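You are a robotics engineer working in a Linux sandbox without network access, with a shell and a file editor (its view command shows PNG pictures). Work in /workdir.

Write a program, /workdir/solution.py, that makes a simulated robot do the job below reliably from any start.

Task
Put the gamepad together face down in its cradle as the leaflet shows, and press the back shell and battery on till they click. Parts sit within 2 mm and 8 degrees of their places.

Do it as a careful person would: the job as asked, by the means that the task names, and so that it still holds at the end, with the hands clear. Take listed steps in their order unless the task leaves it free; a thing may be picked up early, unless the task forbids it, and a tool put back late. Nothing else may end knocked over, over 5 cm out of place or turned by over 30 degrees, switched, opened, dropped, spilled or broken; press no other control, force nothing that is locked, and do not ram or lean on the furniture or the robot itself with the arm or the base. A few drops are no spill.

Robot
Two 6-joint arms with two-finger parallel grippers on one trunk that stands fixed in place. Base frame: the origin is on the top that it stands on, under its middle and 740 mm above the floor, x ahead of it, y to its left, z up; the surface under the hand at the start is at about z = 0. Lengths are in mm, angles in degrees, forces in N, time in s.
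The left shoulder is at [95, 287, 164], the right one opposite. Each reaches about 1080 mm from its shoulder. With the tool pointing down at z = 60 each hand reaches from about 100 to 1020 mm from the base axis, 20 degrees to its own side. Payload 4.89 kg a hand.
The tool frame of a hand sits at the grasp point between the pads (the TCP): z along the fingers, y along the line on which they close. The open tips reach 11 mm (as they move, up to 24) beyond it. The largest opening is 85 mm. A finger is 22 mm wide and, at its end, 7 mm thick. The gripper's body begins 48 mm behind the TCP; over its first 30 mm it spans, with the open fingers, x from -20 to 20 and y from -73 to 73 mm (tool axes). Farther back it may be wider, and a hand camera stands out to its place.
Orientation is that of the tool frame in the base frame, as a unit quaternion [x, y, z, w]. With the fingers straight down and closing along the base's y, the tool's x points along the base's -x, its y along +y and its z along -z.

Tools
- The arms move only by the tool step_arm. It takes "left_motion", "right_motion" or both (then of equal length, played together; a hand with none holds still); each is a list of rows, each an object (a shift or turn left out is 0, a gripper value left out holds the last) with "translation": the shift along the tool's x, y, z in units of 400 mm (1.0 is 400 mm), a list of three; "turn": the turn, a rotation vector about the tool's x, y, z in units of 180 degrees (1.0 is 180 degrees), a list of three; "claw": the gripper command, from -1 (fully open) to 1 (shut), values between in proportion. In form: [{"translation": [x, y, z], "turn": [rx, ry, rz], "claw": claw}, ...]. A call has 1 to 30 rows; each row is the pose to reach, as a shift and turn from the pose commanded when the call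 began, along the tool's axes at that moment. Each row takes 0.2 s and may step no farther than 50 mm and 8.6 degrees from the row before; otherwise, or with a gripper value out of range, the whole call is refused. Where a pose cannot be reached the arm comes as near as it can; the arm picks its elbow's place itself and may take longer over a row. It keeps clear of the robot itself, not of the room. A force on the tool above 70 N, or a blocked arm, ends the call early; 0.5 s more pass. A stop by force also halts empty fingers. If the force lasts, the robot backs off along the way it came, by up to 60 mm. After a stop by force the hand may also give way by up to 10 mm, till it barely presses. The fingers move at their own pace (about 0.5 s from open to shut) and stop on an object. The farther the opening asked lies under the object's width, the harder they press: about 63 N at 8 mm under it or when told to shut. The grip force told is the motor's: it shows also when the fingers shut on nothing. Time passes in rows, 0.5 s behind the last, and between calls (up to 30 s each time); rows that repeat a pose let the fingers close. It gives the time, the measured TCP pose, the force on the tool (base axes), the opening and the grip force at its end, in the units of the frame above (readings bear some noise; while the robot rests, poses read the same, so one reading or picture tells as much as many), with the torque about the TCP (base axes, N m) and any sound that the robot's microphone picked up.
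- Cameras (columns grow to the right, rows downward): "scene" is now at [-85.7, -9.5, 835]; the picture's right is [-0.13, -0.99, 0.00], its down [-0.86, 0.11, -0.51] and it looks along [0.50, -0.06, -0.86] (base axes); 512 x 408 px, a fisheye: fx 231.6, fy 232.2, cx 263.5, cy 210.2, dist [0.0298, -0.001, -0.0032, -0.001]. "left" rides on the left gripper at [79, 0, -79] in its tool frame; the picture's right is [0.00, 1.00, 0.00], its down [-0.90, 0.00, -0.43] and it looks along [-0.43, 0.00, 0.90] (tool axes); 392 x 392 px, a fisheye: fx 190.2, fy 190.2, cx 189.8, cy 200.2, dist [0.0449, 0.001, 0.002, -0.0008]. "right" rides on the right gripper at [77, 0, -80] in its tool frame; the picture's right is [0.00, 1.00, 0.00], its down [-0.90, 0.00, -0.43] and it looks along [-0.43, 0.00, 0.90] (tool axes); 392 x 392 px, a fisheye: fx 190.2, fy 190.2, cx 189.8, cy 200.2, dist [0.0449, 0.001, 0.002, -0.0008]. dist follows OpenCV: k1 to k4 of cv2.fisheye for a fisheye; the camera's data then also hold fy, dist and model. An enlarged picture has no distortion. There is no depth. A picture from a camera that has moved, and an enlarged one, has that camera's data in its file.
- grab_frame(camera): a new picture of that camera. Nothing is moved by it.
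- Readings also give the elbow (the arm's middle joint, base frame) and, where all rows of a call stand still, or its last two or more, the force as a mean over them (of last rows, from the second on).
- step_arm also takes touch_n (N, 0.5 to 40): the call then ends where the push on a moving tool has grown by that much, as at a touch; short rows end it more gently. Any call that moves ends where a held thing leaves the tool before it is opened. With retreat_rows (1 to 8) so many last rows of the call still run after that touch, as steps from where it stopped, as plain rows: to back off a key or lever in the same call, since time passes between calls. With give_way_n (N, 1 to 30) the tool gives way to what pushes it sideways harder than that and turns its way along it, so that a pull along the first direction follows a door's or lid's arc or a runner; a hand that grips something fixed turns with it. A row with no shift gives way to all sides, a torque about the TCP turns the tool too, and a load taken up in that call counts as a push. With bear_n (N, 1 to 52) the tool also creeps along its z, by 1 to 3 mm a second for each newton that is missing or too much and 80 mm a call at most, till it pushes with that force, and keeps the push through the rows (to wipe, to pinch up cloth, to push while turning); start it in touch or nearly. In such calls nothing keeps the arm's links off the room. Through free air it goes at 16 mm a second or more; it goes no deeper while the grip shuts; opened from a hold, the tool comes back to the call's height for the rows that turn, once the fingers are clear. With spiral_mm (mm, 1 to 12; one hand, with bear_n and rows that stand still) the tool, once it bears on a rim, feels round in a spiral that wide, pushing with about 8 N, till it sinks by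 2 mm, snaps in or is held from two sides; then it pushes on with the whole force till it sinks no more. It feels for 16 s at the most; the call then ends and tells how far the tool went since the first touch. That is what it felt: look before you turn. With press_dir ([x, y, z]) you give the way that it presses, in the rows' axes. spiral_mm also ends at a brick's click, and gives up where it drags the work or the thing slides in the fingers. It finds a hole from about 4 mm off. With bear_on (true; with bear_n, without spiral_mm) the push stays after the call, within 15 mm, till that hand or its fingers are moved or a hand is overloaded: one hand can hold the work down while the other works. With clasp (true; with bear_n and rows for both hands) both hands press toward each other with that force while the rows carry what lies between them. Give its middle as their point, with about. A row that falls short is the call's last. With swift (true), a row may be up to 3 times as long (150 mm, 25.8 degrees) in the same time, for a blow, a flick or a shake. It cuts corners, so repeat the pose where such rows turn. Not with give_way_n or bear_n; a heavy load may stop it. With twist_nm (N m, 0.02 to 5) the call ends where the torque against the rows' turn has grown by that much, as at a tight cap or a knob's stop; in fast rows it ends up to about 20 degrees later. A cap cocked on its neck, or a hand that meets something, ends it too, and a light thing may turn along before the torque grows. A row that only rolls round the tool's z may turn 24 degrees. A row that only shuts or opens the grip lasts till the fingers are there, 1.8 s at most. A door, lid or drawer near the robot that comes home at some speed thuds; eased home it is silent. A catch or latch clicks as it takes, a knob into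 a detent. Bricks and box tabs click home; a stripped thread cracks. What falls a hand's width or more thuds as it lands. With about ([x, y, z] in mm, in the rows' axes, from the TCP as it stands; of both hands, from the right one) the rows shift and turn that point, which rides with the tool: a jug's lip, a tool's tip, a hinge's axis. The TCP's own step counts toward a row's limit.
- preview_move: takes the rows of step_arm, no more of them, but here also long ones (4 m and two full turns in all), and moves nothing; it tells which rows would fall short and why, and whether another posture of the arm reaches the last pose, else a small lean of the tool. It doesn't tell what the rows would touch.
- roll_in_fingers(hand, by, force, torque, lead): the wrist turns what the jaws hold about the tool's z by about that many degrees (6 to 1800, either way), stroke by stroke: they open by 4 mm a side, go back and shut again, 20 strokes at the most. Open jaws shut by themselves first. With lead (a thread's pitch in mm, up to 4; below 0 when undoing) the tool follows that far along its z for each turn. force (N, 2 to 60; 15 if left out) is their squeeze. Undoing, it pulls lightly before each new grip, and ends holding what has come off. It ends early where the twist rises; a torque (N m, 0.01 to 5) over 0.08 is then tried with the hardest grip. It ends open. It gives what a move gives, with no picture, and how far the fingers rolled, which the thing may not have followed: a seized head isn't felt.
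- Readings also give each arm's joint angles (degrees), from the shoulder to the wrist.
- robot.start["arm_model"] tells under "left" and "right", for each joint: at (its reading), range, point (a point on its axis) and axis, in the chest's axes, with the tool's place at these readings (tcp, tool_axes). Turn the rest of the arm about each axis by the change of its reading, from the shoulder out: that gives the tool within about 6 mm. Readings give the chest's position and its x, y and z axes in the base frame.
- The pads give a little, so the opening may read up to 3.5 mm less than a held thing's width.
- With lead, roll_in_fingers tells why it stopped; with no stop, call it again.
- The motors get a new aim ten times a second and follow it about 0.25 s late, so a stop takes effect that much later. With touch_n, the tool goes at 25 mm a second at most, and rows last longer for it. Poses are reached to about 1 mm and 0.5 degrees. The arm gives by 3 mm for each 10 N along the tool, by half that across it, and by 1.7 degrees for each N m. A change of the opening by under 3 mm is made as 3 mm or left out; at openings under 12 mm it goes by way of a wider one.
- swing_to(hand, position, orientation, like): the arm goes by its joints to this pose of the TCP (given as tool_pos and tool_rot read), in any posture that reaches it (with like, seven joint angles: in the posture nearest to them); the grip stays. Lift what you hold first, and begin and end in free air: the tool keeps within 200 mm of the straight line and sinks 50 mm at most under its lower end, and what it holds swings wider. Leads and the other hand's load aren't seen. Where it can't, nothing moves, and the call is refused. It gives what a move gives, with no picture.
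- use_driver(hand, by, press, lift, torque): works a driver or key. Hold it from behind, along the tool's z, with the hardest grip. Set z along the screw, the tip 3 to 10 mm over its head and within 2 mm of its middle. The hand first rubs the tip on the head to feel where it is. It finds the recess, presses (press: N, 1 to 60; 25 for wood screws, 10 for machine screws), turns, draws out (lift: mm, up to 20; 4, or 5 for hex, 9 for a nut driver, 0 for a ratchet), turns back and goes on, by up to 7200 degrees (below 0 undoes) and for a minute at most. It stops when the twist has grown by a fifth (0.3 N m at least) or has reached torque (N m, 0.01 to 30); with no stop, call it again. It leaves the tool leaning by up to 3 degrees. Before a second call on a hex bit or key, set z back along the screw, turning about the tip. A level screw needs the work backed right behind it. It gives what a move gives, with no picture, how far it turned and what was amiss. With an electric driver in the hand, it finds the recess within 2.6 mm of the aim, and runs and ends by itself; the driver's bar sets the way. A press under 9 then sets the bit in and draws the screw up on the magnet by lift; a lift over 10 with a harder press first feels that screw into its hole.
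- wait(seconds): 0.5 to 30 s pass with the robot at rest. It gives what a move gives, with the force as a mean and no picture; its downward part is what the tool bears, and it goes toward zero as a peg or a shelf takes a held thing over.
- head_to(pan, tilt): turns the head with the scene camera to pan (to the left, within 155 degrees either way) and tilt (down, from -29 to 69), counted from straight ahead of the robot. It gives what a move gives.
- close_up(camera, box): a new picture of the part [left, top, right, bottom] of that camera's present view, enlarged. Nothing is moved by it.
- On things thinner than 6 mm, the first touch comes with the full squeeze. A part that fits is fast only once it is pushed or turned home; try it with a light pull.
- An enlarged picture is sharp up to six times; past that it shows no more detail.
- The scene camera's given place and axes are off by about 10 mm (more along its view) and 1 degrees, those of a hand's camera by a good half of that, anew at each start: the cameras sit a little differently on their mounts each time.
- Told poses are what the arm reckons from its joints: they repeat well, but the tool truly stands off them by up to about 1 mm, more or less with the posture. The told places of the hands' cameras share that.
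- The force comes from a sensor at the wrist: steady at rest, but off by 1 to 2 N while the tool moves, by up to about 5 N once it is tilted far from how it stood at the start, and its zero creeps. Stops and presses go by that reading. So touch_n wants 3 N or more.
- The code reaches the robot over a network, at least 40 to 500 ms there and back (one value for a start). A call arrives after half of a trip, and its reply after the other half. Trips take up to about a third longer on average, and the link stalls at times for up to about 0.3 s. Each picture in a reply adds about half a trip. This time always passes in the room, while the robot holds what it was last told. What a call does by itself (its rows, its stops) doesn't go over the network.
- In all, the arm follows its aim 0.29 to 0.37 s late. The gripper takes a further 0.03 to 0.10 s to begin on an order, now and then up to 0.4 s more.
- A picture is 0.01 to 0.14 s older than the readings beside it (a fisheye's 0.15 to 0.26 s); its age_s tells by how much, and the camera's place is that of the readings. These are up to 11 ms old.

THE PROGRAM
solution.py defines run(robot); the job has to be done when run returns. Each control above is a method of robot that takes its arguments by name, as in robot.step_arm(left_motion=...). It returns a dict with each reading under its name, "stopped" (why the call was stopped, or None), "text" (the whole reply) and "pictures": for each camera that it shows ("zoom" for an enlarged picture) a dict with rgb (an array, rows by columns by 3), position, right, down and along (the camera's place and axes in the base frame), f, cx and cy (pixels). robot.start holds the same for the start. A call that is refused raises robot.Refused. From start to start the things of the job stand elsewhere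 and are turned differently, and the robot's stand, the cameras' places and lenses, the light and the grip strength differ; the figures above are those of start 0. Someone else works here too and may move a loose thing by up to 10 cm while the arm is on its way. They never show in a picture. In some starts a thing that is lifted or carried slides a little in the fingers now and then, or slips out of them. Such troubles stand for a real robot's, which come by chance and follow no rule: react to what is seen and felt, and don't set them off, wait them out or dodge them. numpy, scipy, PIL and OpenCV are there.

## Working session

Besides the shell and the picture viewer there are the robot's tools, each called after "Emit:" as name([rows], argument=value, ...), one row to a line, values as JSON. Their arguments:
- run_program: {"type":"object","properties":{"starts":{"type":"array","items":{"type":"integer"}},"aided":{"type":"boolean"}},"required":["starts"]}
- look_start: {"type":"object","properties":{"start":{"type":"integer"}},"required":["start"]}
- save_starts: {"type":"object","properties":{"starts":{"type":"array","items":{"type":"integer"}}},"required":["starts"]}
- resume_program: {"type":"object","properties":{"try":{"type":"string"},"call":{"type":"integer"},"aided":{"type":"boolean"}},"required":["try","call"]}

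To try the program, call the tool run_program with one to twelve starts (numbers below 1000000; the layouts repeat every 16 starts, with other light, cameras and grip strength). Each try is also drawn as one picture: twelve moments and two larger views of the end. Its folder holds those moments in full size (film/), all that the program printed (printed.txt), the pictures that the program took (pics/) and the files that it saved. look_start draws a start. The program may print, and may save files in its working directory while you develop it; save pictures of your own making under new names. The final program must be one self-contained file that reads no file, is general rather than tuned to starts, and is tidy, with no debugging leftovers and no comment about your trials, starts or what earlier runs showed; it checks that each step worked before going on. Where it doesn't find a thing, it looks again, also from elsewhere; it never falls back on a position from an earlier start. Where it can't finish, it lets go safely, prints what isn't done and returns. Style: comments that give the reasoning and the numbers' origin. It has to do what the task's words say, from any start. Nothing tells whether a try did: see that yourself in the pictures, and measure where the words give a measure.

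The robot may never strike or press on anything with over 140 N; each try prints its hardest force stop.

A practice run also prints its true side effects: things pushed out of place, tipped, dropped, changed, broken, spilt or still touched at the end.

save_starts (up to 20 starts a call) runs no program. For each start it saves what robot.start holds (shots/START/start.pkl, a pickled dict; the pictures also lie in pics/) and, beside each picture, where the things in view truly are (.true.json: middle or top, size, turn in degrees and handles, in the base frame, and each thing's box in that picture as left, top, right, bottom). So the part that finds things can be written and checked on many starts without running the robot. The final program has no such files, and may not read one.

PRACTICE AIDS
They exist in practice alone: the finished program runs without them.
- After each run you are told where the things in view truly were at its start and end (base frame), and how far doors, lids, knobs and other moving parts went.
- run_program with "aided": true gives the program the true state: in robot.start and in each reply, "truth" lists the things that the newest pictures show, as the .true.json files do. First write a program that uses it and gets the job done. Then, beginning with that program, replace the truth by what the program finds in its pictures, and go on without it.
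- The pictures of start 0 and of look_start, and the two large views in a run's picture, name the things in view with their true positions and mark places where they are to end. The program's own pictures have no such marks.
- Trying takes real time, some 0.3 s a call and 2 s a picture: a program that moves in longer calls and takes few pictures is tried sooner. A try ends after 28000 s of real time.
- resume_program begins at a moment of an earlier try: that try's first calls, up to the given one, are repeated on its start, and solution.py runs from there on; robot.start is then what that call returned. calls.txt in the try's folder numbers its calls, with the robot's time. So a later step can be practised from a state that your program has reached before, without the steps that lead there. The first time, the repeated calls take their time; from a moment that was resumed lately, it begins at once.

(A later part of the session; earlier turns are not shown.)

```bash
cd /workdir && cat src/d_arm.py
```

```text
# ---------------------------------------------------------------------------
# The arms
# ---------------------------------------------------------------------------

DOWN = np.diag([-1.0, 1.0, -1.0])    # fingers down, closing along y, camera on the robot's side
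ROW_MM, ROW_DEG = 40.0, 7.5          # under step_arm's limits of 50 mm and 8.6 degrees a row
HOVER_Z = 85.0                       # TCP height that keeps the finger tips over all that lies on the table
TRAVEL_Z = 110.0                     # TCP height that clears everything on the table but the leaflet
POLE_ROOM = 230.0                    # from this x on, the hand can turn without meeting the robot's pole
FOOT_ROOM = 250.0                    # nearer to the arm's foot, the raised hand gets caught beside its shoulder
TOUCH_N = 3.0                        # the least touch that the wrist's sensor tells from its own wander
CAMERA_AT = np.array([77.0, 0.0, -80.0])     # a hand camera's nominal place in tool axes,
CAMERA_LEAN = 25.5                           # and its lean toward the fingers


class Failed(Exception):
    """A step that could not be done."""


class Lost(Failed):
    """A part that no search has found, so that trying again is of no use."""


def tool_rotation(yaw, pitch=0.0):
    """Fingers down, turned by yaw; with pitch > 0 the camera's side is raised."""
    return rot(Z, yaw) @ rot(Y, pitch) @ DOWN


def yaw_and_lean(R):
    """Splits a tool rotation into a turn about the vertical and the lean that remains."""
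    lean = turn_onto(-Z, R[:, 2])
    yaw = heading((lean.T @ R @ DOWN)[:, 0])
    return yaw, rotvec(rot(Z, -yaw) @ R @ DOWN)


def straight(start, end, step=ROW_MM):
    """Poses on the straight way to end, at most one row apart."""
    turn = rotvec(end[:3, :3] @ start[:3, :3].T)
    shift = end[:3, 3] - start[:3, 3]
    count = int(np.ceil(max(np.linalg.norm(shift) / step, np.linalg.norm(turn) / ROW_DEG, 1)))
    return [pose(start[:3, 3] + shift * k / count, rot(turn * k / count) @ start[:3, :3])
            for k in range(1, count + 1)]


def through(*poses):
    """The rows from the first pose through the others."""
    return [T for a, b in zip(poses, poses[1:]) if not np.allclose(a, b, atol=1e-3) for T in straight(a, b)]


def clear_of_pole(T):
    """Whether the hand's corners keep off the robot's pole, which is 30 mm in radius over its foot."""
    corners = apply(T, [[0, 0, 0], [0, 60, -60], [0, -60, -60], [100, 0, -95], [-60, 0, -100], [0, 0, -160]])
    return np.linalg.norm(corners[:, :2], axis=1).min() > 45


class Chain:
    """An arm's kinematics, from the joint axes that the robot tells."""

    def __init__(self, model, chest):
        turning = [k for k, axis in enumerate(model['axis']) if np.any(axis)]
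        self.turning = turning
        self.zero = np.array(model['at'], float)[turning]
        self.limits = np.array(model['range'], float)[turning]
        self.points = apply(chest, model['point'])[turning]
        self.axes = unit(np.array(model['axis'])[turning] @ chest[:3, :3].T)
        axes = Rotation.from_matrix(np.array(model['tool_axes']).T).as_matrix()
        self.tool = chest @ pose(model['tcp'], axes)
        self.base = self.points[0] * [1, 1, 0]

    def forward(self, joints):
        """The tool's pose, and each joint's point and axis."""
        T, points, axes = np.eye(4), np.empty((6, 3)), np.empty((6, 3))
        for k in range(6):
            points[k], axes[k] = apply(T, self.points[k]), T[:3, :3] @ self.axes[k]
            R = cv2.Rodrigues(self.axes[k] * np.radians(joints[k] - self.zero[k]))[0]
            T = T @ pose(self.points[k] - R @ self.points[k], R)
        return T @ self.tool, points, axes

    def solve(self, target, joints):
        """The joints, near the given ones, that reach the target, with their points; else None."""
        for _ in range(12):
            T, points, axes = self.forward(joints)
            turn = cv2.Rodrigues(target[:3, :3] @ T[:3, :3].T)[0].ravel()
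            error = np.r_[target[:3, 3] - T[:3, 3], 200 * turn]
            if np.abs(error).max() < 1.0:
                inside = (joints > self.limits[:, 0] + 2) & (joints < self.limits[:, 1] - 2)
                return (joints, points) if inside.all() else None
            jacobian = np.vstack([np.cross(axes, T[:3, 3] - points).T, 200 * axes.T])
            step = np.degrees(np.linalg.solve(jacobian.T @ jacobian + np.eye(6), jacobian.T @ error))
            joints = joints + step * min(1.0, 25 / np.abs(step).max())
        return None


class Rig:
    """The robot with its latest readings, and what is known of the room."""

    def __init__(self, robot):
        self.robot = robot
        self.reading = robot.start
        self.snaps = 0            # how often a catch has been heard to take
        self.wall_y = -540.0      # until the cradle is found: a wall may stand this near the right arm's foot
        self.left, self.right = Arm(self, 'left'), Arm(self, 'right')

    def call(self, tool, **arguments):
        try:
            reply = getattr(self.robot, tool)(**arguments)
        except self.robot.Refused as refusal:
            raise Failed('%s was refused: %s' % (tool, refusal)) from refusal
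        if 'left_tool_pos' in reply:
            self.reading = reply
        heard = reply['text'].partition('heard:')[2]
        if heard: note('HEARD', heard)
        self.snaps += 'snap' in heard or 'click' in heard
        return reply


class Arm:
    def __init__(self, rig, side):
        self.rig, self.side = rig, side
        start = rig.robot.start
        chest = pose(start['chest position'], np.array(start['chest axes'], float).T)
        self.chain = Chain(start['arm_model'][side], chest)
        self.lens = start['pictures'][side]
        self.mount = pose(CAMERA_AT, rot(Y, -CAMERA_LEAN) @ rot(Z, 90))
        self.told_offsets = []
        self.correction = np.eye(4)
        self.white = np.full(3, 200.0)
        self.aim = self.pose    # the commanded pose, from which a call's rows are counted
        self.came_by = []

    @property
    def force(self):
        return np.array(self.read('force'), float)

    def read(self, name):
        return self.rig.reading[self.side + '_' + name]

    @property
    def pose(self):
        return pose(self.read('tool_pos'), Rotation.from_quat(self.read('tool_rot')).as_matrix())

    @property
    def joints(self):
        return np.array(self.read('joint angles'), float)[self.chain.turning]

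    @property
    def opening(self):
        return float(self.read('grip_width'))

    # Planning

    def trace(self, poses, joints=None):
        """The joints at the end of these poses; None if one is out of reach or too near the room."""
        joints = self.joints if joints is None else joints
        for T in poses:
            solved = self.chain.solve(T, joints)
            if solved is None or not self.clear_of_room(T, solved[1]):
                return None
            joints = solved[0]
        return joints

    def can_stand(self, T):
        """Whether some posture like the present one reaches T, clear of the room."""
        yaw, lean = yaw_and_lean(T[:3, :3])
        here = self.pose
        swing = wrap(heading(T[:3, 3] - self.chain.base) - heading(here[:3, 3] - self.chain.base))
        guess = self.joints + np.r_[swing, 0, 0, 0, 0, swing - yaw + yaw_and_lean(here[:3, :3])[0]]
        guess[5] = wrap(guess[5])
        return self.trace([T], guess) is not None

    def clear_of_room(self, T, points):
        # The joints' housings are 60 mm in radius; 25 mm more are kept free.
        links = np.vstack([points[2:], points[2] + points[1] - points[0]])
        hand = apply(T, [[0, 0, 0], [0, 60, -60], [0, -60, -60], CAMERA_AT, [0, 0, -160]])
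        if points[2:, 2].min() < 100 or links[:, 1].min() < self.rig.wall_y + 85 or hand[:, 1].min() < self.rig.wall_y + 50:
            return False
        # The leaflet leans back from x = 480 on the table to x = 650 at its top, 265 mm up.
        for spots, radius in ((hand, 25), (points[3:], 70)):
            if ((spots[:, 2] < 265 + radius) & (spots[:, 0] > 480 + 0.64 * spots[:, 2] - radius)).any():
                return False
        return True

    def sweep(self, start, end, whole_turns):
        """Poses on an arc round the arm's foot, so that the hand never cuts close to it."""
        a, b = start[:3, 3] - self.chain.base, end[:3, 3] - self.chain.base
        (yaw_a, lean_a), (yaw_b, lean_b) = yaw_and_lean(start[:3, :3]), yaw_and_lean(end[:3, :3])
        first = np.r_[np.hypot(*a[:2]), heading(a), a[2], yaw_a, lean_a]
        change = np.r_[np.hypot(*b[:2]), heading(b), b[2], yaw_b, lean_b] - first
        change[3] = wrap(change[3]) + 360 * whole_turns
        way = np.linalg.norm([change[0], np.radians(change[1]) * (first[0] + max(change[0], 0)), change[2]])
        count = int(np.ceil(max(way / ROW_MM, np.linalg.norm(change[3:]) / ROW_DEG, 1)))
        steps = first + np.arange(1, count + 1)[:, None] / count * change
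        return [pose(self.chain.base + rot(Z, s[1]) @ [s[0], 0, s[2]], rot(Z, s[3]) @ rot(s[4:]) @ DOWN)
                for s in steps]

    def routes(self, start, end, height):
        """Ways from start to end: up, over and down, with the hand turning either way round.

        Beside the robot's pole the hand has no room to turn, so there it may first go straight out ahead.
        """
        detours = (False, True) if min(start[0, 3], end[0, 3]) < POLE_ROOM else (False,)
        for lift in (0, 70, 160):
            over_start, over_end = (shifted(T, Z * max(0, height + lift - T[2, 3])) for T in (start, end))
            for detour in detours:
                out, back = (shifted(T, X * detour * max(0, POLE_ROOM - T[0, 3])) for T in (over_start, over_end))
                for whole_turns in (0, 1, -1):
                    yield (through(start, over_start, out) + self.sweep(out, back, whole_turns)
                           + through(back, over_end, end))

    def plan(self, end, then=(), opening=None, height=TRAVEL_Z):
        """A way to end that the arm can go, and from which it can go on through the poses of then."""
        onward = through(end, *then)
        # Where the arm would meet the robot's body, it may first go back the way that it came.
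        back = [shifted(T, Z * max(0, height - T[2, 3])) for T in [self.pose] + self.came_by[::-1]]
        for lead in ([self.pose], [self.pose] + back):
            routes = (through(*lead) + route for route in self.routes(lead[-1], end, height))
            routes = (route for route in routes if all(map(clear_of_pole, route)) and self.trace(route + onward) is not None)
            route = None
            for route in itertools.islice(routes, 3 if len(lead) == 1 else 1):
                if self.self_clear(route + onward, opening):
                    return route
            if route is None:
                break
        return None

    def self_clear(self, poses, opening=None):
        """Asks the robot whether it would meet itself or its stand on the way."""
        stride = int(np.ceil(len(poses) / 30))
        reply = self.rig.call('preview_move', **{self.side + '_motion': self.rows(poses[::-stride][::-1], opening)})
        return 'fall short' not in reply['text']

    # Moving

    def rows(self, poses, opening=None):
        back, turn, rows = inv(self.aim), np.zeros(3), []
        for T in poses:
            # Past half a turn, the rotation vector has to go on growing rather than flip.
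            short = rotvec((back @ T)[:3, :3])
            turn = min(short, short - 360 * unit(short), key=lambda v: np.linalg.norm(v - turn))
            rows.append({'translation': ((back @ T)[:3, 3] / 400).tolist(), 'turn': (turn / 180).tolist()})
        if opening is not None:
            for row in rows:
                row['claw'] = float(np.clip(1 - opening / 42.5, -1, 1))
        return rows

    def play(self, poses, opening=None, **options):
        """Goes through the poses; gives the reason if the robot stopped early."""
        while poses:
            # A call holds 30 rows, and a row's turn is counted from the call's start.
            count = 20 if len(poses) > 24 else len(poses)
            stopped = self.rig.call('step_arm', **{self.side + '_motion': self.rows(poses[:count], opening)}, **options)['stopped']
            reached, aim = self.pose, poses[count - 1]
            if stopped and 'as was asked' not in stopped: note('STOP', stopped[:150], shown(reached))
            if stopped and "row's line" in stopped:
                aim = min(np.linspace(self.aim, aim, 200), key=lambda T: distance(T, reached))
            # After a press, a stop by force or a row that fell short, the command is where the tool stands.
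            kept = 'bear_n' not in options and distance(aim, reached) < 2.5 and turn_between(aim, reached) < 1.5
            self.aim = aim if kept else reached
            if stopped:
                return stopped
            poses = poses[count:]
        return None

    def anchor(self):
        """Makes the commanded pose the measured one, so that the next short moves end as near their aims as can be."""
        self.aim = self.pose
        self.rig.call('swing_to', hand=self.side, position=self.read('tool_pos'), orientation=self.read('tool_rot'),
                      like=self.read('joint angles'))

    def follow(self, poses, opening=None):
        """Goes through the poses in free air, and comes to rest so that a picture is of that place."""
        stopped = self.play(poses + poses[-1:] * 2, opening)
        if stopped:
            raise Failed(stopped)
        if np.linalg.norm(self.pose[:3, 3] - poses[-1][:3, 3]) > 8:
            raise Failed('the %s arm fell short of its aim' % self.side)

    def go(self, route, opening=None):
        self.came_by = route[-25:]
        self.follow(route, opening)

    def move(self, end, opening=None, step=ROW_MM):
        self.follow(straight(self.aim, end, step), opening)

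    def travel(self, end, opening=None, height=TRAVEL_Z):
        route = self.plan(end, opening=opening, height=height)
        if route is None:
            raise Failed('no way for the %s arm' % self.side)
        self.go(route, opening)

    def touch_down(self, point, yaws, leeway):
        """Sets the shut finger tips on something whose top is within leeway of the point, in the first yaw that serves."""
        for yaw in yaws:
            over, under = (pose(point + Z * (tip_depth(0) + rise), tool_rotation(yaw)) for rise in (leeway + 2, -leeway))
            route = self.can_stand(over) and self.plan(over, [under], 0, HOVER_Z)
            if route:
                self.go(route, 0)
                if not self.play(straight(over, under, 0.8) + [under], touch_n=TOUCH_N):
                    raise Failed('the fingers found nothing to touch')
                return
        raise Failed('no way for the %s arm' % self.side)

    def lift_off(self):
        """Rises after a press, which leaves the commanded pose as deep as the arm gave (up to 16 mm)."""
        self.play(straight(self.aim, shifted(self.aim, 45 * Z), 10) + [shifted(self.aim, 45 * Z)] * 2)
        self.anchor()
        self.move(self.aim, 45)

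    def feel_height(self, point, yaws, leeway):
        self.touch_down(point, yaws, leeway)
        height = self.pose[2, 3] - tip_depth(0)
        self.move(shifted(self.aim, 40 * Z), 40)
        return height

    # The hand's camera

    def told_camera(self, data):
        axes = Rotation.from_matrix(np.stack([data['right'], data['down'], data['along']], 1)).as_matrix()
        return pose(data['position'], axes)

    def picture(self, data):
        """The picture with its camera's true pose.

        The told camera pose is finer than the told tool pose, but stands off it by a fixed shift.
        """
        told = self.told_camera(data)
        self.told_offsets.append(told[:3, 3] - apply(self.pose, CAMERA_AT))
        told = shifted(told, -np.mean(self.told_offsets, 0))
        picture = Picture(data, told @ self.correction)
        picture.told, picture.white = told, self.white
        picture.tool, picture.opening = told @ inv(self.mount), self.opening
        return picture

    def grab(self):
        return self.picture(self.rig.call('grab_frame', camera=self.side)['pictures'][self.side])

    def zoom(self, points, margin=5.0):
        """An enlarged picture that holds these points, with a margin (mm) round them."""
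        wide = Picture(self.lens, self.pose @ self.mount @ self.correction)
        points = np.atleast_2d(points)
        pixels = wide.project(points)
        size = np.array(wide.rgb.shape[1::-1])
        # Past six times an enlarged picture shows no more detail.
        half = np.ptp(pixels, axis=0).max() / 2 + margin * wide.f[0] / np.linalg.norm(points.mean(0) - wide.eye)
        half = np.clip(half, size.min() / 12, size.min() / 2 - 1)
        centre = np.clip((pixels.min(0) + pixels.max(0)) / 2, half, size - half)
        box = [int(round(v)) for v in (*(centre - half), *(centre + half))]
        return self.picture(self.rig.call('close_up', camera=self.side, box=box)['pictures']['zoom'])

    def viewpoints(self, target, eye, yaws=None):
        """Tool poses with the camera at eye and the target well in view, those with the least turning first."""
        present = yaw_and_lean(self.pose[:3, :3])[0]
        found = []
        for yaw in (present + np.arange(-150, 181, 30) if yaws is None else yaws):
            for pitch in (0, 15, -15, 30, 45):
                R = tool_rotation(yaw, pitch)
                view = Picture(self.lens, pose(eye - R @ CAMERA_AT, R) @ self.mount)
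                view.tool, view.opening = view.camera @ inv(self.mount), self.opening
                off_axis = angle_between(target - eye, view.camera[:3, 2])
                ring = target + np.c_[circle(0, 0, 22)[::4], np.zeros(9)]
                roomy = view.tool[2, 3] > HOVER_Z and np.linalg.norm((view.tool[:3, 3] - self.chain.base)[:2]) > FOOT_ROOM
                if off_axis < 38 and roomy and not view.behind_hand(ring).any():
                    found.append((abs(wrap(yaw - present)) + abs(pitch) + off_axis ** 2 / 30, view.tool))
        return [T for _, T in sorted(found, key=lambda pair: pair[0])]

    def look_from(self, target, eye, yaws=None):
        """Takes the camera to eye, facing the target. Tells whether the arm could get there."""
        tried = 0
        for T in self.viewpoints(target, eye, yaws):
            if self.can_stand(T):
                route = self.plan(T, height=HOVER_Z)
                if route:
                    self.go(route)
                    return True
                tried += 1
                if tried == 4:
                    break
        return False

    def park(self):
        """Swings the arm round its foot to behind the robot, where its elbow and shoulder are out of the way."""
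        outward = 1 if self.side == 'left' else -1
        place = self.chain.base + rot(Z, 140 * outward) @ [400, 0, 400]
        self.travel(pose(place, tool_rotation(140 * outward)), height=400)
```

```bash
cd /workdir && cat src/e_bench.py src/f_grasp.py
```

```text
# ---------------------------------------------------------------------------
# The bench: the cradle, the cameras' true places, and where the parts lie
# ---------------------------------------------------------------------------

def spot_cradle(picture):
    """A rough pose of the cradle: the blue frame of its size that the picture shows in front of the leaflet."""
    low, cell = np.array([100.0, -450.0]), 2.0
    image, shown = from_above(picture, low, (480, 450), BOARD_TOP + 15, cell)
    r, g, b = np.moveaxis(image.astype(float) + 10, -1, 0)
    blue = cv2.morphologyEx((shown & (b > 1.3 * r) & (b > 1.1 * g)).astype(np.uint8), cv2.MORPH_CLOSE, np.ones((3, 3)))
    for contour in cv2.findContours(blue, cv2.RETR_EXTERNAL, cv2.CHAIN_APPROX_NONE)[0]:
        corners = cv2.boxPoints(cv2.minAreaRect(contour))[:, ::-1] * cell + low
        short, long = sorted([corners[1] - corners[0], corners[2] - corners[1]], key=np.linalg.norm)
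        if 80 < np.linalg.norm(short) < 125 and 150 < np.linalg.norm(long) < 205:
            return flat(*corners.mean(0), BOARD_TOP, wrap(heading(long) + 90, 180))
    return None


def find_cradle(rig):
    arm = rig.right
    for y in (0, -130, 130):
        arm.travel(pose((380, y, 260), tool_rotation(0, 10)), 85, height=260)
        T = spot_cradle(arm.grab())
        if T is not None:
            picture = arm.zoom(apply(T, CRADLE.corners), 30)
            guesses = [T @ flat(0, 0, 0, turn + side) for turn in (-6, -3, 0, 3, 6) for side in (0, 180)]
            return search_pose([picture], CRADLE, guesses, grid_of(20, 2, (-16, -8, 0, 8, 16)), 3.0)[0].T
    raise Failed('the cradle is not to be seen')


def calibrate(arm, T):
    """Learns the hand camera's true place from views of the cradle, whose pose it gives."""
    middle = apply(T, CRADLE.middle)
    pictures, correction = [], np.eye(4)
    for yaw, azimuth, tilt in ((0, 180, 25), (0, 0, 15), (-60, 60, 25), (60, 270, 30), (120, 250, 20), (180, 0, 30), (180, 120, 15)):
        if not arm.look_from(middle, middle + 215 * bearing(azimuth, tilt), [yaw]):
            continue
        picture = arm.zoom(apply(T, CRADLE.corners), 10)
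        # Seen from each place by itself, the cradle gives the camera's place there.
        picture.camera = picture.told @ correction
        seen = search_pose([picture], CRADLE, [T], grid_of(14, 1.5, (-12, -6, 0, 6, 12)), 2.0)[0]
        seen = fit_pose([picture], CRADLE, seen.T)
        if seen.support > 0.22:
            pictures.append((picture, inv(seen.T) @ picture.camera))
            correction, T = reconcile(pictures, T)
    if len(pictures) < 4:
        raise Failed('the %s camera could not be calibrated' % arm.side)
    # Pictures hardly tell how far the camera sits behind the finger tips; a touch on the cradle's floor does.
    floor = apply(T, [10, 0, CRADLE_FLOOR])
    yaw = yaw_and_lean(arm.pose[:3, :3])[0]
    correction, T = reconcile(pictures, T, arm.feel_height(floor, yaw + np.array([0, -40, 40, -80, 80]), 7) - CRADLE_FLOOR)
    arm.correction, T = fit_camera([picture for picture, _ in pictures], CRADLE, T, correction)
    return T


def reconcile(pictures, T, felt=None):
    """The camera's correction and the cradle's pose that best agree with where each view put the camera."""
    def misses(x):
        correction, place = pose(x[:3], rot(x[3:6])), flat(*x[6:])
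        offs = [apply(picture.told @ correction @ inv(seen), CRADLE.corners[:8]) - apply(place, CRADLE.corners[:8])
                for picture, seen in pictures]
        # The mounts are told to be some 6 mm and 0.6 degrees off.
        return np.r_[np.ravel(offs), x[:3] / 6, x[3:6] / 0.6, (x[8] - BOARD_TOP) / 3 if felt is None else (x[8] - felt) / 0.01]

    x = least_squares(misses, np.r_[np.zeros(6), T[:3, 3], heading(T[:3, 0])]).x
    return pose(x[:3], rot(x[3:6])), flat(*x[6:])


def table_white(pictures):
    """The colour that the camera gives to the pale table and shells: the brighter of the greyish pixels."""
    pixels = np.vstack([picture.rgb.reshape(-1, 3) for picture in pictures]).astype(float)
    pixels = pixels[(pixels.max(1) < 250) & (pixels.min(1) > 0.6 * pixels.max(1))]
    return np.median(pixels[pixels.sum(1) >= np.percentile(pixels.sum(1), 60)], 0)


class Terrain:
    """The heights of the things round a place."""

    CELL, HALF = 0.5, 180.0

    def __init__(self, centre, things):
        self.low = np.asarray(centre[:2]) - self.HALF
        self.height = np.zeros((int(2 * self.HALF / self.CELL),) * 2, np.float32)
        slices = []
        for solid, T in things:
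            for outline, z0, z1, holes in solid.prisms:
                for z in [z1] if tilt_of(T) < 3 else np.linspace(z0, z1, int(z1 - z0) + 2):
                    slices.append([apply(T, np.c_[contour, np.full(len(contour), z)]) for contour in [outline, *holes]])
        for contours in sorted(slices, key=lambda contours: contours[0][:, 2].max()):
            cells = [np.round((c[:, 1::-1] - self.low[::-1]) / self.CELL * 8).astype(np.int32) for c in contours]
            cv2.fillPoly(self.height, cells, float(contours[0][:, 2].max()), shift=3)

    def cells(self, points):
        cells = np.clip((points[..., :2] - self.low) / self.CELL + 0.5, 0, len(self.height) - 1).astype(np.int32)
        return cells[..., 0], cells[..., 1]

    def at(self, points):
        return self.height[self.cells(points)]

    def raised(self, points):
        """A copy in which the ground reaches up to these points."""
        other = copy.copy(self)
        other.height = self.height.copy()
        np.maximum.at(other.height, self.cells(points), points[:, 2])
        return other

    def widened(self, margin, higher=0.0):
        other = copy.copy(self)
        size = 2 * int(round(margin / self.CELL)) + 1
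        other.height = cv2.dilate(self.height, cv2.getStructuringElement(cv2.MORPH_ELLIPSE, (size, size))) + higher
        return other

    def gaps(self, poses, points):
        """For each pose, how far these points of the posed thing stay over the ground."""
        world = points @ np.swapaxes(poses[:, :3, :3], 1, 2) + poses[:, None, :3, 3]
        return (world[..., 2] - self.at(world)).min(1)


class Sighting:
    """A part's pose, and points in the things that stand round it."""

    def __init__(self, T, clutter):
        self.T, self.clutter = T, clutter


class Bench:
    """What stands where, and the search for the parts."""

    # The middles of the survey's views from the kit board's middle, and the sides from which they
    # are first taken: the board's edges then hide nothing that lies against them.
    SURVEY = ((25, -220, 90), (25, 10, 180), (25, 240, 90), (-225, 240, 270), (-225, 10, 90), (-225, -220, 90))
    POLE = Solid([(circle(0, 0, 46), 0, 60), (circle(0, 0, 32), 60, 500)], 20.0, 5.0)
    FOOT = Solid([(circle(0, 0, 90), 0, 25), (circle(0, 0, 68), 25, 240)], 20.0, 5.0)
    TUB = Solid([(rectangle(-122, 62, 351, 540), 0, 50)], 20.0, 5.0)    # the rag tub beside the kit board

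    def __init__(self, rig):
        self.arm = rig.right
        rough = find_cradle(rig)
        rig.wall_y = rough[1, 3] - 630    # the side wall stands 330 mm from the kit board's end
        self.cradle = calibrate(self.arm, rough)
        self.board = self.cradle @ flat(65, 0, -BOARD_TOP)
        self.posts = [(self.POLE, np.eye(4)), (self.TUB, self.board)]
        self.posts += [(self.FOOT, pose(arm.chain.base)) for arm in (rig.left, rig.right)]
        self.shell = self.cradle @ flat(0, 0, 13)    # the face shell's pose, on the cradle's ledge
        self.fitted = []                             # solids in the gamepad so far, in the face shell's frame
        self.surveys, self.views, self.vacated, self.leads = 0, [], [], {}

    def gamepad(self):
        return [(solid, self.shell @ T) for solid, T in self.fitted]

    def things(self):
        return [(BOARD, self.board), (CRADLE, self.cradle)] + self.posts + self.gamepad()

    def near(self, point, reach=60.0):
        """The known things that may hide something at this point."""
        return [(solid, T) for solid, T in self.things()
                if np.linalg.norm(apply(T, solid.middle) - point) < solid.radius + reach]

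    def in_sight(self, eye, target):
        ring = target + np.c_[circle(0, 0, 10)[::6], np.zeros(6)]
        return not any(solid.hides(apply(inv(T), ring), apply(inv(T), eye)).any() for solid, T in self.posts)

    def survey(self):
        """Looks over the whole work place, each time from other sides."""
        shots = []
        for x, y, side in self.SURVEY:
            centre = apply(self.board, [x, y, 5])
            sides = [side + 120 * self.surveys + turn for turn in (0, 180, 90, 270)]
            if any(self.arm.look_from(centre, centre + 340 * bearing(side, 22)) for side in sides):
                shots.append((self.arm.zoom(centre + np.c_[rectangle(-130, 130, -130, 130), np.zeros(4)]), centre))
        if not self.surveys:
            self.arm.white[:] = table_white([picture for picture, _ in shots[:3]])
        self.views = [Overhead(picture, centre, 150, self.board) for picture, centre in shots]
        self.surveys += 1
        self.vacated, self.leads = [], {}
        keep('survey', self)

    def likely_spots(self, kind):
        """Where the survey shows something like this part, the most like it first."""
        # At first the cradle is passed over; later a part may have fallen into it.
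        known = self.posts + self.vacated + ([(CRADLE, self.cradle)] + self.gamepad() if self.surveys < 2 else self.gamepad()[1:])
        blur, fits = (2.0 if kind.small else 3.5), []
        for view in self.views:
            for spot in view.spots(kind, known):
                x, y, _ = apply(inv(self.board), [*spot, 0])
                if x < 170 and abs(y) < 365:
                    level = BOARD_TOP * (abs(x) < 130 and abs(y) < 300) + 0.7 * kind.stand
                    guesses = [lying_at(kind.solid, R, spot, level) for roll in kind.rolls for R in kind.attitudes(roll)]
                    shifts = grid_of(14 if kind.small else 35, blur)
                    rough = search_pose([view.source], kind.solid, guesses, shifts, blur, colours=kind.colours)[0]
                    fit = fit_pose([view.source], kind.solid, rough.T, LYING, (3.0, 2.0, 1.0, 0.6))
                    fits.append(judged([view.source], kind, fit))
        fits.sort(key=lambda fit: -fit.score)
        return spread([apply(fit.T, kind.solid.middle) for fit in fits], 14)

    def find(self, kind, last_seen=None):
        """Finds a loose part of this kind: where it was last seen, else by the survey, else by new ones."""
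        sighting = self.examine(kind, last_seen) if last_seen is not None else None
        for tries in (3, 5, 8, 8):
            if sighting:
                break
            if tries > 3 or not self.views or last_seen is not None:
                self.survey()
            if kind not in self.leads:
                self.leads[kind] = self.likely_spots(kind)
            leads = self.leads[kind]
            while leads and tries and not sighting:
                spot = leads.pop(0)
                if all(np.linalg.norm((apply(T, solid.middle) - spot)[:2]) > 10 for solid, T in self.vacated):
                    sighting, tries = self.examine(kind, spot), tries - 1
        if not sighting:
            raise Lost('the %s is not to be found' % kind.name)
        self.vacated.append((kind.solid, sighting.T))
        return sighting

    def look_round(self, spot, distance, margin):
        """Pictures of the spot from three sides."""
        inward = heading(apply(self.board, [-20, -50, 0]) - spot)
        pictures = []
        for side in (-80, 0, 80, 180, 130, -130, 40, -40):
            eyes = [spot + distance * bearing(inward + side, tilt) for tilt in (32, 15)]
            if any(self.in_sight(eye, spot) and self.arm.look_from(spot, eye) for eye in eyes):
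                pictures.append(self.arm.zoom(spot, margin))
                if len(pictures) == 3:
                    break
        return pictures

    def examine(self, kind, spot):
        """Looks closely whether a loose part of this kind lies at the spot."""
        radius = kind.solid.radius
        pictures = self.look_round(spot, 195 if kind.small else 260, radius + 28)
        if len(pictures) < 2:
            return None
        heights = Terrain(spot, self.things()).at(spot + grid_of(radius + 12, 2)).round()
        levels, counts = np.unique(heights[heights < 48], return_counts=True)
        levels = list(levels[counts > 0.04 * len(heights)][:4]) or [0.0]
        uneven = len(levels) > 1
        levels += [BOARD_TOP + kind.stand] * (kind.stand > 0)
        others = self.near(spot)
        fit = recognise(pictures, kind, spot, 14, levels, others)
        if fit.share < 0.55 and (uneven or fit.inside > 0.4):
            fit = max(fit, recognise(pictures, kind, spot, 14, levels, others, leaning=True), key=lambda fit: fit.score)
        note('examine', kind.name, spot.round(), '->', shown(fit.T), 'support %.2f inside %.2f score %.2f' % (fit.support, fit.inside, fit.score))
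        keep('examine', self, pictures, kind, spot, fit.T)
        if not self.convincing(pictures, kind, fit, others):
            return None
        T = kind.upright(fit.T)
        if kind is PAD and not shows_pills(pictures, T):
            T = T @ pose((0, 0, 2.9), rot(X, 180))
        return Sighting(T, self.clutter(pictures, kind, T))

    def convincing(self, pictures, kind, fit, others):
        """Whether the fit shows a loose part of this kind, and not one that is much like it."""
        middle = apply(fit.T, kind.solid.middle)
        # The arm's error differs from view to view, so each picture may shift the part a little.
        share = np.mean([refit([picture], kind.solid, fit.T, doubt(0.3, 0.3), others).share for picture in pictures])
        core = apply(fit.T, (kind.solid.middle + kind.solid.points) / 2)
        sunk = np.any([core[:, 2] < -2] + [solid.contains(apply(inv(T), core)) for solid, T in others], 0).mean()
        note('  share %.2f sunk %.2f' % (share, sunk))
        if share < 0.42 or fit.inside < 0.4 or sunk > 0.5:
            return False
        if any(solid is kind.solid and np.linalg.norm(apply(T, solid.middle) - middle) < 5 for solid, T in self.gamepad()):
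            return False
        if kind.solid is BUTTON and any(colour_match(pictures, other, fit.T)[0] > fit.inside for other in BUTTONS.values()):
            return False
        rivals = {MOTOR: [BUTTONS['white']], BUTTONS['white']: [MOTOR], STRIP: [MOTOR]}.get(kind, [])
        level = apply(fit.T, kind.solid.corners)[:, 2].min()
        return all(recognise(pictures, rival, middle, 8, [level], others).support < fit.support for rival in rivals)

    def clutter(self, pictures, kind, T):
        """Points round a part at which every picture shows something other than the ground or the part."""
        middle = apply(T, kind.solid.middle)
        reach = int(kind.solid.radius + 35)
        ground = BOARD_TOP * (np.abs(apply(inv(self.board), middle)[:2]) < [130, 300]).all()
        points = middle * [1, 1, 0] + grid_of(reach, 1, ground + np.array([4, 9, 14, 19]))
        filled, empty = np.zeros(len(points), int), np.zeros(len(points), bool)
        for picture in pictures:
            view = Overhead(picture, middle, reach + 15, self.board)
            cells = view.cells(points)
            telling, foreign = view.without(view.shown, [(kind.solid, T)])[cells], view.foreign[cells]
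            filled += telling & foreign
            empty |= telling & ~foreign
        return points[(filled >= 2) & ~empty] + 2 * Z

    def free_spots(self, origin):
        """Places on the kit board with room to set a part down, those near the origin first."""
        spots = apply(self.board, [[x, y, BOARD_TOP] for x in range(-90, 91, 15) for y in range(-90, 256, 15)])
        room = np.full(len(spots), np.inf)
        for view in self.views:
            taken = view.without(view.odd, self.vacated)
            away = cv2.distanceTransform((~taken).astype(np.uint8), cv2.DIST_L2, 3)[view.cells(spots)]
            room = np.where(view.inside(view.project(spots)), np.minimum(room, away), room)
        merit = np.minimum(np.nan_to_num(room, posinf=0), 50) - 0.03 * np.linalg.norm(spots - origin, axis=1)
        return spread(spots[np.argsort(-merit)], 35)[:4]


# ---------------------------------------------------------------------------
# Choosing a grip that suits both where a part lies and where it is to go
# ---------------------------------------------------------------------------

PICK_GAPE = 7.0      # how much wider than the part the fingers come down on it,
RELEASE_GAPE = 3.5   # and how much wider they open in the shell, where there is little room
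STANDOFF = 40.0      # from this far back along the fingers the hand looks once more and goes in
MAX_LEAN = 58.0      # beyond this lean the hand's back would meet the table


def box_skin(low, high, spacing):
    axes = [np.linspace(a, b, int(np.ceil((b - a) / spacing)) + 1) for a, b in zip(low, high)]
    points = np.stack(np.meshgrid(*axes), -1).reshape(-1, 3)
    return points[((points == low) | (points == high)).any(1)]


@functools.lru_cache(maxsize=None)
def hand_skin(narrow, wide):
    """Points on the hand while its opening goes from narrow to wide: dense on the finger tips."""
    points = [box_skin(low, high, 14) for low, high in BODY_BOXES]
    for opening in (narrow, wide):
        for low, high in finger_boxes(opening):
            points.append(box_skin(low, high, 7))
            if high[2] > 0:
                points.append(box_skin(np.r_[low[:2], high[2] - 4], high, 2))
    return np.vstack(points)


class Grasp:
    """A way to hold a part: the tool's pose in the part's frame."""

    def __init__(self, T, width, depth=0.0, cost=0.0):
        self.T, self.width, self.depth, self.cost = T, width, depth, cost


def grasps_of(kind, angles):
    """Grips at each of the part's pinches, with the hand turned by these angles about the line of closing."""
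    sides = (0, 180) if kind.spins % 2 else (0,)
    for pinch, angle, side in itertools.product(kind.pinches, angles, sides):
        R = rot(Y, angle) @ rot(Z, side) @ DOWN
        patch, tip = pinch.patch @ R, tip_depth(pinch.width - 1)
        wider = apply(inv(pinch.frame), kind.solid.points)
        wider = wider[np.abs(wider[:, 1]) > pinch.width / 2 + 0.6] @ R
        for depth, offset in itertools.product(kind.depths, pinch.offsets):
            origin = np.array([patch[:, 0].mean() + offset, 0, patch[:, 2].min() + depth - tip])
            spots = patch - origin
            held = spots[(np.abs(spots[:, 0]) < 10) & (spots[:, 2] <= tip)]
            in_the_way = (np.abs(wider[:, 0] - origin[0]) < 12) & (wider[:, 2] - origin[2] < tip + 0.8)
            if len(held) < 9 or np.ptp(held, axis=0).max() < 1.5 or in_the_way.any():
                continue
            # A deep hold in the pads' middle is the surest.
            cost = pinch.cost + 9 / min(depth, 7) + 0.015 * offset ** 2 + 0.2 * (1 - len(held) / len(patch))
            yield Grasp(pinch.frame @ pose(R @ origin, R), pinch.width, depth, cost)


def leans(poses):
    return np.degrees(np.arccos(np.clip(-poses[:, 2, 2], -1, 1)))


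def lifts(ground, tools, width):
    """How far over these poses the tool has to stay for the opening fingers to touch nothing."""
    return np.maximum(0.5 - ground.gaps(tools, hand_skin(width, width + RELEASE_GAPE)), 0)


class Goal:
    """Poses that a part may be put in, the ground there, and how far over them the part may be let go."""

    def __init__(self, poses, terrain, drop, costs=0.0):
        self.poses, self.drop, self.costs = np.array(poses), drop, np.broadcast_to(costs, len(poses))
        self.tight, self.roomy = terrain.widened(0.5), terrain.widened(1.5)

    def options(self, grasp):
        """The tool's poses that put the part there in this grip, with their costs, the cheapest first."""
        tools = self.poses @ grasp.T
        k = np.nonzero(leans(tools) < MAX_LEAN)[0]
        needed = lifts(self.tight, tools[k], grasp.width)
        k, needed = k[needed <= self.drop], needed[needed <= self.drop]
        ample = np.minimum(lifts(self.roomy, tools[k], grasp.width), 8)
        costs = self.costs[k] + 0.07 * leans(tools[k]) + 0.25 * (needed + ample)
        return [(costs[n], tools[k[n]]) for n in np.argsort(costs)]


class Transfer:
    """A grip with the tool's poses for taking the part and for putting it down."""

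    def __init__(self, cost, grasp, take, puts):
        self.cost, self.grasp, self.take, self.puts = cost, grasp, take, puts


def transfers(kind, sighting, terrain, goal, present):
    """The ways to bring the part to the goal in one grip, the best first."""
    places = np.array([sighting.T @ S for S in kind.symmetries])
    hard, soft = terrain.widened(1.5), terrain.raised(sighting.clutter).widened(3.0)
    level = tilt_of(sighting.T) < 5 and all(min(tilt_of(T), 180 - tilt_of(T)) < 5 for T in goal.poses)
    found = []
    for grasp in grasps_of(kind, (0, -8, 8, -16, 16, -26, 26) if level else range(-180, 180, 10)):
        tools = places @ grasp.T
        # The line of closing has to be near level for both fingers to clear the ground.
        tools = tools[(leans(tools) < MAX_LEAN) & (np.abs(tools[:, 2, 1]) < 0.6)]
        skin = hand_skin(grasp.width, grasp.width + PICK_GAPE)
        if not len(tools) or leans(goal.poses @ grasp.T).min() >= MAX_LEAN:
            continue
        tools = tools[hard.gaps(tools, skin) > 0.8]
        puts = goal.options(grasp) if len(tools) else []
        for tool, gap in zip(tools, soft.gaps(tools, skin) if puts else ()):
            turn = np.linalg.norm(rotvec(tool[:3, :3] @ present[:3, :3].T))
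            cost = grasp.cost + puts[0][0] + 0.04 * leans(tool[None])[0] + np.clip(2 - gap, 0, 5) + turn / 600
            found.append(Transfer(cost, grasp, tool, [T for _, T in puts]))
    return sorted(found, key=lambda transfer: transfer.cost)


def rolled(*angles):
    """The attitudes of a part that is turned about its y by these angles, either way."""
    return [rot(Y, sign * angle) for angle in angles for sign in ((1, -1) if angle else (1,))]


def roomier(kind, sighting, terrain):
    """The least shift and turn about its middle that gives the fingers room to take the part from above; else None."""
    T, solid = sighting.T, kind.solid
    middle, width = apply(T, solid.middle), round(solid.high[1] - solid.low[1])
    grip = pose(np.r_[middle[:2], apply(T, solid.corners)[:, 2].max() - 6 + tip_depth(width)], tool_rotation(heading(T[:3, 1]) - 90))
    fingers = hand_skin(width, width + PICK_GAPE)
    fingers, core = fingers[fingers[:, 2] > -75], solid.middle + 0.85 * (solid.corners - solid.middle)
    moves = sorted((np.r_[shift, 0, 0, turn] for shift in grid_of(28, 4) for turn in range(-90, 91, 15)),
                   key=lambda move: np.linalg.norm(move[:3]) + abs(move[5]) / 5)
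    terrain = terrain.raised(sighting.clutter)
    for margin in (7.0, 4.0):
        ground = terrain.widened(margin)
        for move in moves:
            if np.linalg.norm(move[:3]) >= 4 and ground.gaps(nudged(grip, middle, move)[None], fingers)[0] > 0:
                if terrain.gaps(np.array(dragged(T, middle, move)), core).min() > -1:
                    return move
    return None


def dragged(T, pivot, move):
    """The poses of a drag: the shift comes first, to make room for the turn."""
    return [nudged(T, pivot, np.r_[move[:3] * min(1, 2.5 * k), move[3:] * k]) for k in np.linspace(0, 1, 19)[1:]]
```

```bash
cd /workdir && sed -n 1,250p src/g_work.py
```

```text
# ---------------------------------------------------------------------------
# Taking parts and putting them in
# ---------------------------------------------------------------------------

CARRY_Z = 100.0      # TCP height at which a held part clears the gamepad by 15 mm


class Held:
    """A part between the fingers, with its pose in the tool's frame."""

    def __init__(self, kind, T, width):
        self.kind, self.T, self.width = kind, T, width


class Fitter:
    def __init__(self, rig):
        self.rig, self.arm = rig, rig.right
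        self.bench = Bench(rig)
        self.held = None
        self.last_seen, self.left_at, self.shunned = None, None, []

    def ground(self, kind, point):
        """What the fingers have to stay above round this point, while they hold a part of this kind."""
        return Terrain(point, self.bench.things()).widened(0, kind.berth)

    # Taking

    def choose(self, kind, sighting, goal):
        """The best transfer that the arm can do, the route to its start and the pose at its end; else None."""
        arm, refused = self.arm, []
        terrain = Terrain(sighting.T[:3, 3], self.bench.things())
        keep('choose', self, kind, sighting, goal.poses, arm.pose, arm.joints)
        for transfer in transfers(kind, sighting, terrain, goal, arm.pose):
            if any(turn_between(transfer.take, T) < 14 for T in refused + self.shunned):
                continue
            put = next((T for T in transfer.puts[:12] if arm.can_stand(T)), None)
            if put is None:
                continue
            take = transfer.take
            route = arm.can_stand(take) and arm.plan(take @ pose(-STANDOFF * Z), [take, shifted(take, 40 * Z)],
                                                     transfer.grasp.width + PICK_GAPE, HOVER_Z)
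            if route:
                note('chose cost %.1f w %d lean %.0f/%.0f yaw %.0f/%.0f refused %d' % (transfer.cost, transfer.grasp.width, leans(take[None])[0], leans(put[None])[0], yaw_and_lean(take[:3, :3])[0], yaw_and_lean(put[:3, :3])[0], len(refused)), apply(inv(take) @ sighting.T, kind.solid.middle).round(1))
                return transfer, route, put
            refused.append(take)
            if len(refused) > 60:
                break
        return None

    def look_again(self, kind, sighting):
        """The part's pose as the hand sees it just before it goes in.

        The arm's own error changes with its posture, and someone may have moved the part meanwhile.
        """
        T, bench = sighting.T, self.bench
        pictures, others = [self.arm.zoom(apply(T, kind.solid.corners), 10)], bench.near(T[:3, 3])
        ways = doubt(1.5, 2.0)
        # One picture does not tell a part's height, but the ground under it does.
        ground = bench.board[2, 3] + np.array([0, BOARD_TOP])
        gaps = apply(T, kind.solid.corners)[:, 2].min() - ground
        if np.abs(gaps).min() < 2.5:
            if tilt_of(T) < min(3.5, 90 / kind.solid.radius):
                T, ways = levelled(T), doubt(3.0, (0, 0, 4.0 * (kind is not CROSS)))
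            T = shifted(T, Z * (ground[np.abs(gaps).argmin()] - apply(T, kind.solid.corners)[:, 2].min()))
            ways[2] = 0
        rough = search_pose(pictures, kind.solid, [T], grid_of(5, 0.7), 1.0, others, kind.colours)[0]
        fit = judged(pictures, kind, refit(pictures, kind.solid, rough.T, ways, others))
        note('again', (fit.T[:3, 3] - sighting.T[:3, 3]).round(2), 'turn %.1f tilt %.1f support %.2f share %.2f in %.2f' % (turn_between(fit.T, T), tilt_of(fit.T), fit.support, fit.share, fit.inside))
        keep('again', bench, pictures, kind, sighting.T, fit.T)
        # Glare may wash the colour out of a single picture.
        if fit.share < (0.33 if fit.inside > 0.25 else 0.55):
            raise Failed('the %s is no longer where it was seen' % kind.name)
        return fit.T

    def take(self, kind, sighting, transfer, route):
        arm, width = self.arm, transfer.grasp.width
        arm.go(route, width + PICK_GAPE)
        arm.anchor()
        T = self.look_again(kind, sighting)
        take = T @ inv(sighting.T) @ transfer.take
        above = take @ pose(Z * (apply(inv(take) @ T, kind.solid.corners)[:, 2].min() - tip_depth(width) - 3))
        # A thin part that lies flat offers so little that the finger tips go right down to the ground.
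        end = shifted(take, -2.5 * Z * (transfer.grasp.depth < 2.5))
        stopped = arm.play(straight(arm.aim, above, 4) + straight(above, end, 1.5) + [end] * 2, touch_n=TOUCH_N + 1)
        off = (inv(take) @ arm.pose)[:3, 3]
        note('down', off.round(2), '%.2f' % turn_between(take, arm.pose), arm.force, stopped)
        if off[2] < -1.2:
            self.shunned.append(transfer.take)
            raise Failed('the fingers met something beside the %s' % kind.name)
        arm.play([arm.aim] * 2, width - kind.squeeze)
        # The fingers bring the part to their middle.
        seen = inv(arm.pose) @ T
        self.held = Held(kind, shifted(seen, Y * (inv(transfer.grasp.T) - seen)[1, 3]), width)
        note('closed', arm.opening, arm.read('grip_force'), arm.force)
        self.check_hold()
        clear = shifted(arm.aim, 12 * Z)
        arm.follow(straight(arm.aim, clear, 4) + straight(clear, shifted(clear, 28 * Z), 14))
        self.check_hold()

    def holding(self):
        # The pads give, so the opening may read up to 3.5 mm under the part's width.
        return self.arm.read('grip_force') > 1.2 and -4.5 < self.arm.opening - self.held.width < 2

    def check_hold(self):
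        if not self.holding():
            note('hold', self.arm.opening, self.arm.read('grip_force'))
            raise Failed('the %s is not held as meant' % self.held.kind.name)

    def carry(self, end):
        self.arm.travel(end, height=CARRY_Z)
        self.check_hold()
        self.arm.anchor()

    # Putting in

    def see_held(self, pictures, height_known=False):
        """Measures how the part sits in the fingers, and gives its pose.

        One camera hardly tells a shift along the fingers from one toward itself, so the first is
        taken to be as at the grip, unless the picture shows that the part has slid.
        """
        held, tool = self.held, self.arm.pose
        expected = tool @ held.T
        fit = refit(pictures, held.kind.solid, expected, doubt((1.0, 0.5, 0.2), (1.0, 2.0, 1.0), tool[:3, :3]))
        middle = held.kind.solid.middle
        if not height_known and (fit.support < 0.25 or np.linalg.norm(apply(fit.T, middle) - apply(expected, middle)) > 1.0):
            guesses = [tool @ nudged(held.T, apply(held.T, middle), np.r_[0, 0, 0, 0, pitch, 0]) for pitch in range(-24, 25, 6)]
            slides = np.array([[x, 0, z] for x in (-2, 0, 2) for z in range(-2, 9)]) @ tool[:3, :3].T
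            ways = doubt((1.0, 0.5, 3.0), (1.0, 6.0, 1.0), tool[:3, :3])
            starts = [expected] + [rough.T for rough in search_pose(pictures, held.kind.solid, guesses, slides, 1.0)[:2]]
            fit = max((refit(pictures, held.kind.solid, T, ways) for T in starts), key=lambda fit: fit.support)
        note('held', (tool[:3, :3].T @ (apply(fit.T, middle) - apply(expected, middle))).round(2), (tool[:3, :3].T @ rotvec(fit.T[:3, :3] @ expected[:3, :3].T)).round(1), 'support %.2f share %.2f' % (fit.support, fit.share))
        if fit.support < 0.15:
            raise Failed('the %s does not show between the fingers' % held.kind.name)
        held.T = inv(tool) @ fit.T
        return fit.T

    def see_arms(self):
        """Measures how the held cross key is turned: on the table its arms lay in the shadow of its disc."""
        arm, solid = self.arm, CROSS.solid
        picture = arm.zoom(apply(arm.pose @ self.held.T, solid.corners), 6)
        keep('arms', self, picture, arm.pose)
        T, scores = self.see_held([picture]), {}
        for turn in np.arange(-45, 45, 1.5):
            turned = T @ flat(0, 0, 0, turn)
            edges = Edges(picture, solid, turned, keep=solid.points[:, 2] < 7.5)
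            if len(edges) >= 3:
                edges.match(turned, 0.5)
                scores[turn] = edges.weights @ (np.exp(-(edges.misses(turned) / 0.35) ** 2) - 0.3)
        turn = max(scores, key=scores.get, default=0.0)
        note('arms', turn, [(float(t), round(float(scores[t]), 1)) for t in sorted(scores, key=scores.get)[::-1][:8]])
        self.held.T = self.held.T @ flat(0, 0, 0, turn)

    def see_gamepad(self, pictures, hiding=()):
        """Measures the pose of what is in the cradle, by the shell that lies on top; at first by the cradle."""
        bench = self.bench
        shells = [(solid, T) for solid, T in bench.gamepad() if solid in (FACE.solid, BACK.solid)]
        solid, T = shells[-1] if shells else (CRADLE, bench.shell @ flat(0, 0, -13))
        others = [thing for thing in bench.gamepad() if thing[0] is not solid] + list(hiding) + [(CRADLE, bench.cradle)] * bool(shells)
        fit = refit(pictures, solid, T, doubt(1.0, (0.3, 0.3, 0.5)), others)
        note('gamepad', (fit.T[:3, 3] - T[:3, 3]).round(2), rotvec(fit.T[:3, :3]).round(2), 'support %.2f share %.2f' % (fit.support, fit.share))
        if fit.support < 0.12:
            raise Failed('the gamepad does not show in the cradle')
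        bench.shell = fit.T @ inv(T) @ bench.shell

    def see_both(self, seat, height_known=False):
        """Pictures of the held part over its seat; gives the tool's pose that seats it."""
        arm, kind = self.arm, self.held.kind
        corners = np.vstack([apply(T, kind.solid.corners) for T in (arm.pose @ self.held.T, self.bench.shell @ seat)])
        pictures = [arm.zoom(apply(self.bench.shell, FACE.solid.corners), 12), arm.zoom(corners, 8)]
        keep('both', self, pictures, seat, arm.pose)
        part = self.see_held(pictures[1:], height_known)
        self.see_gamepad(pictures, [(kind.solid, part)])
        return kind.nearest(self.bench.shell @ seat, part) @ inv(self.held.T)

    def lower(self, seated, start, end, touch=TOUCH_N):
        """Goes to start (mm over the seat) and feels its way down to end. Gives the height that it reached."""
        arm = self.arm
        over = shifted(seated, Z * max(start, arm.aim[2, 3] - seated[2, 3]))
        begin, finish = shifted(seated, Z * start), shifted(seated, Z * end)
        arm.follow(straight(arm.aim, over) + straight(over, begin, 8))
        note('begin', (arm.pose[:3, 3] - begin[:3, 3]).round(2), rotvec(arm.pose[:3, :3] @ begin[:3, :3].T).round(2), arm.force)
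        rest = arm.force
        stopped = arm.play(straight(begin, finish, 0.8) + [finish] * 2, touch_n=touch)
        note('lower to %.1f:' % end, (arm.pose[:3, 3] - seated[:3, 3]).round(2), (arm.force - rest).round(1), stopped and stopped[:60])
        self.check_hold()
        return arm.pose[2, 3] - seated[2, 3]

    def feel_round(self, seated):
        """With the part on a rim, feels round for the way in. Gives the height over the seat that it reached."""
        arm = self.arm
        stopped = arm.play([arm.aim] * 2, bear_n=4, spiral_mm=1.5, press_dir=(-arm.aim[2, :3]).tolist())
        note('spiral', (arm.pose[:3, 3] - seated[:3, 3]).round(2), arm.force, stopped)
        self.check_hold()
        return arm.pose[2, 3] - seated[2, 3]

    def release_height(self, seated):
        """How far over its seat the part has to be let go for the fingers to have room."""
        terrain = self.ground(self.held.kind, seated[:3, 3])
        for margin in (0.5, 0.0):
            lift = lifts(terrain.widened(margin), seated[None], self.held.width)[0]
            if lift < self.held.kind.drop + 1 - 2 * margin:
                return lift
        raise Failed('the %s has shifted too far in the fingers' % self.held.kind.name)

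    def put_in(self, seat, put):
        arm, kind = self.arm, self.held.kind
        hover = max(24.0, kind.entry + 20) + (0 if kind.small else 10)
        self.carry(shifted(kind.nearest(self.bench.shell @ seat, put @ self.held.T) @ inv(self.held.T), hover * Z))
        taken = self.held.T
        seated = self.see_both(seat)
        if turn_between(taken, self.held.T) > 14:
            raise Failed('the %s has slid too far in the fingers' % kind.name)
        for attempt in range(3):
            lift = self.release_height(seated)
            guided = max(lift + 1.0, min(kind.drop, kind.entry - 2))
            # Where the fingers have room, the part is put right down on its seat.
            end = lift if lift > 0.3 else -1.0
            height = self.lower(seated, max(kind.entry, lift) + 2.5, end)
            if guided < height < kind.entry - 0.4:
                # It stands in the mouth of its hole, whose slope takes it in under a little more force.
                height = self.lower(seated, height, end, 2 * TOUCH_N)
            if height > guided:
                height = self.feel_round(seated)
            if height <= guided:
                if height < lift - 0.6:
                    arm.move(shifted(arm.aim, (lift - height) * Z))
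                self.let_go(RELEASE_GAPE, 30 * Z)
                return
            arm.move(shifted(arm.aim, 4 * Z))
            arm.anchor()
            seated = self.see_both(seat, True)
        raise Failed('the %s does not go in' % kind.name)

    def let_go(self, gape, away):
        arm = self.arm
        arm.play([arm.aim] * 2, self.held.width + gape)
        self.left_at = arm.pose @ self.held.T
        self.last_seen = apply(self.left_at, self.held.kind.solid.middle)
        self.held = None
        clear = shifted(arm.aim, away * 0.4)
        arm.follow(straight(arm.aim, clear, 4) + straight(clear, shifted(arm.aim, away), 10))

    # Checking and pressing home

    def see_in_seat(self, kind, seat):
        """Looks at the part that was just put in; gives its pose in the seat's frame, or None if it does not show there."""
        arm, bench, solid = self.arm, self.bench, kind.solid
```

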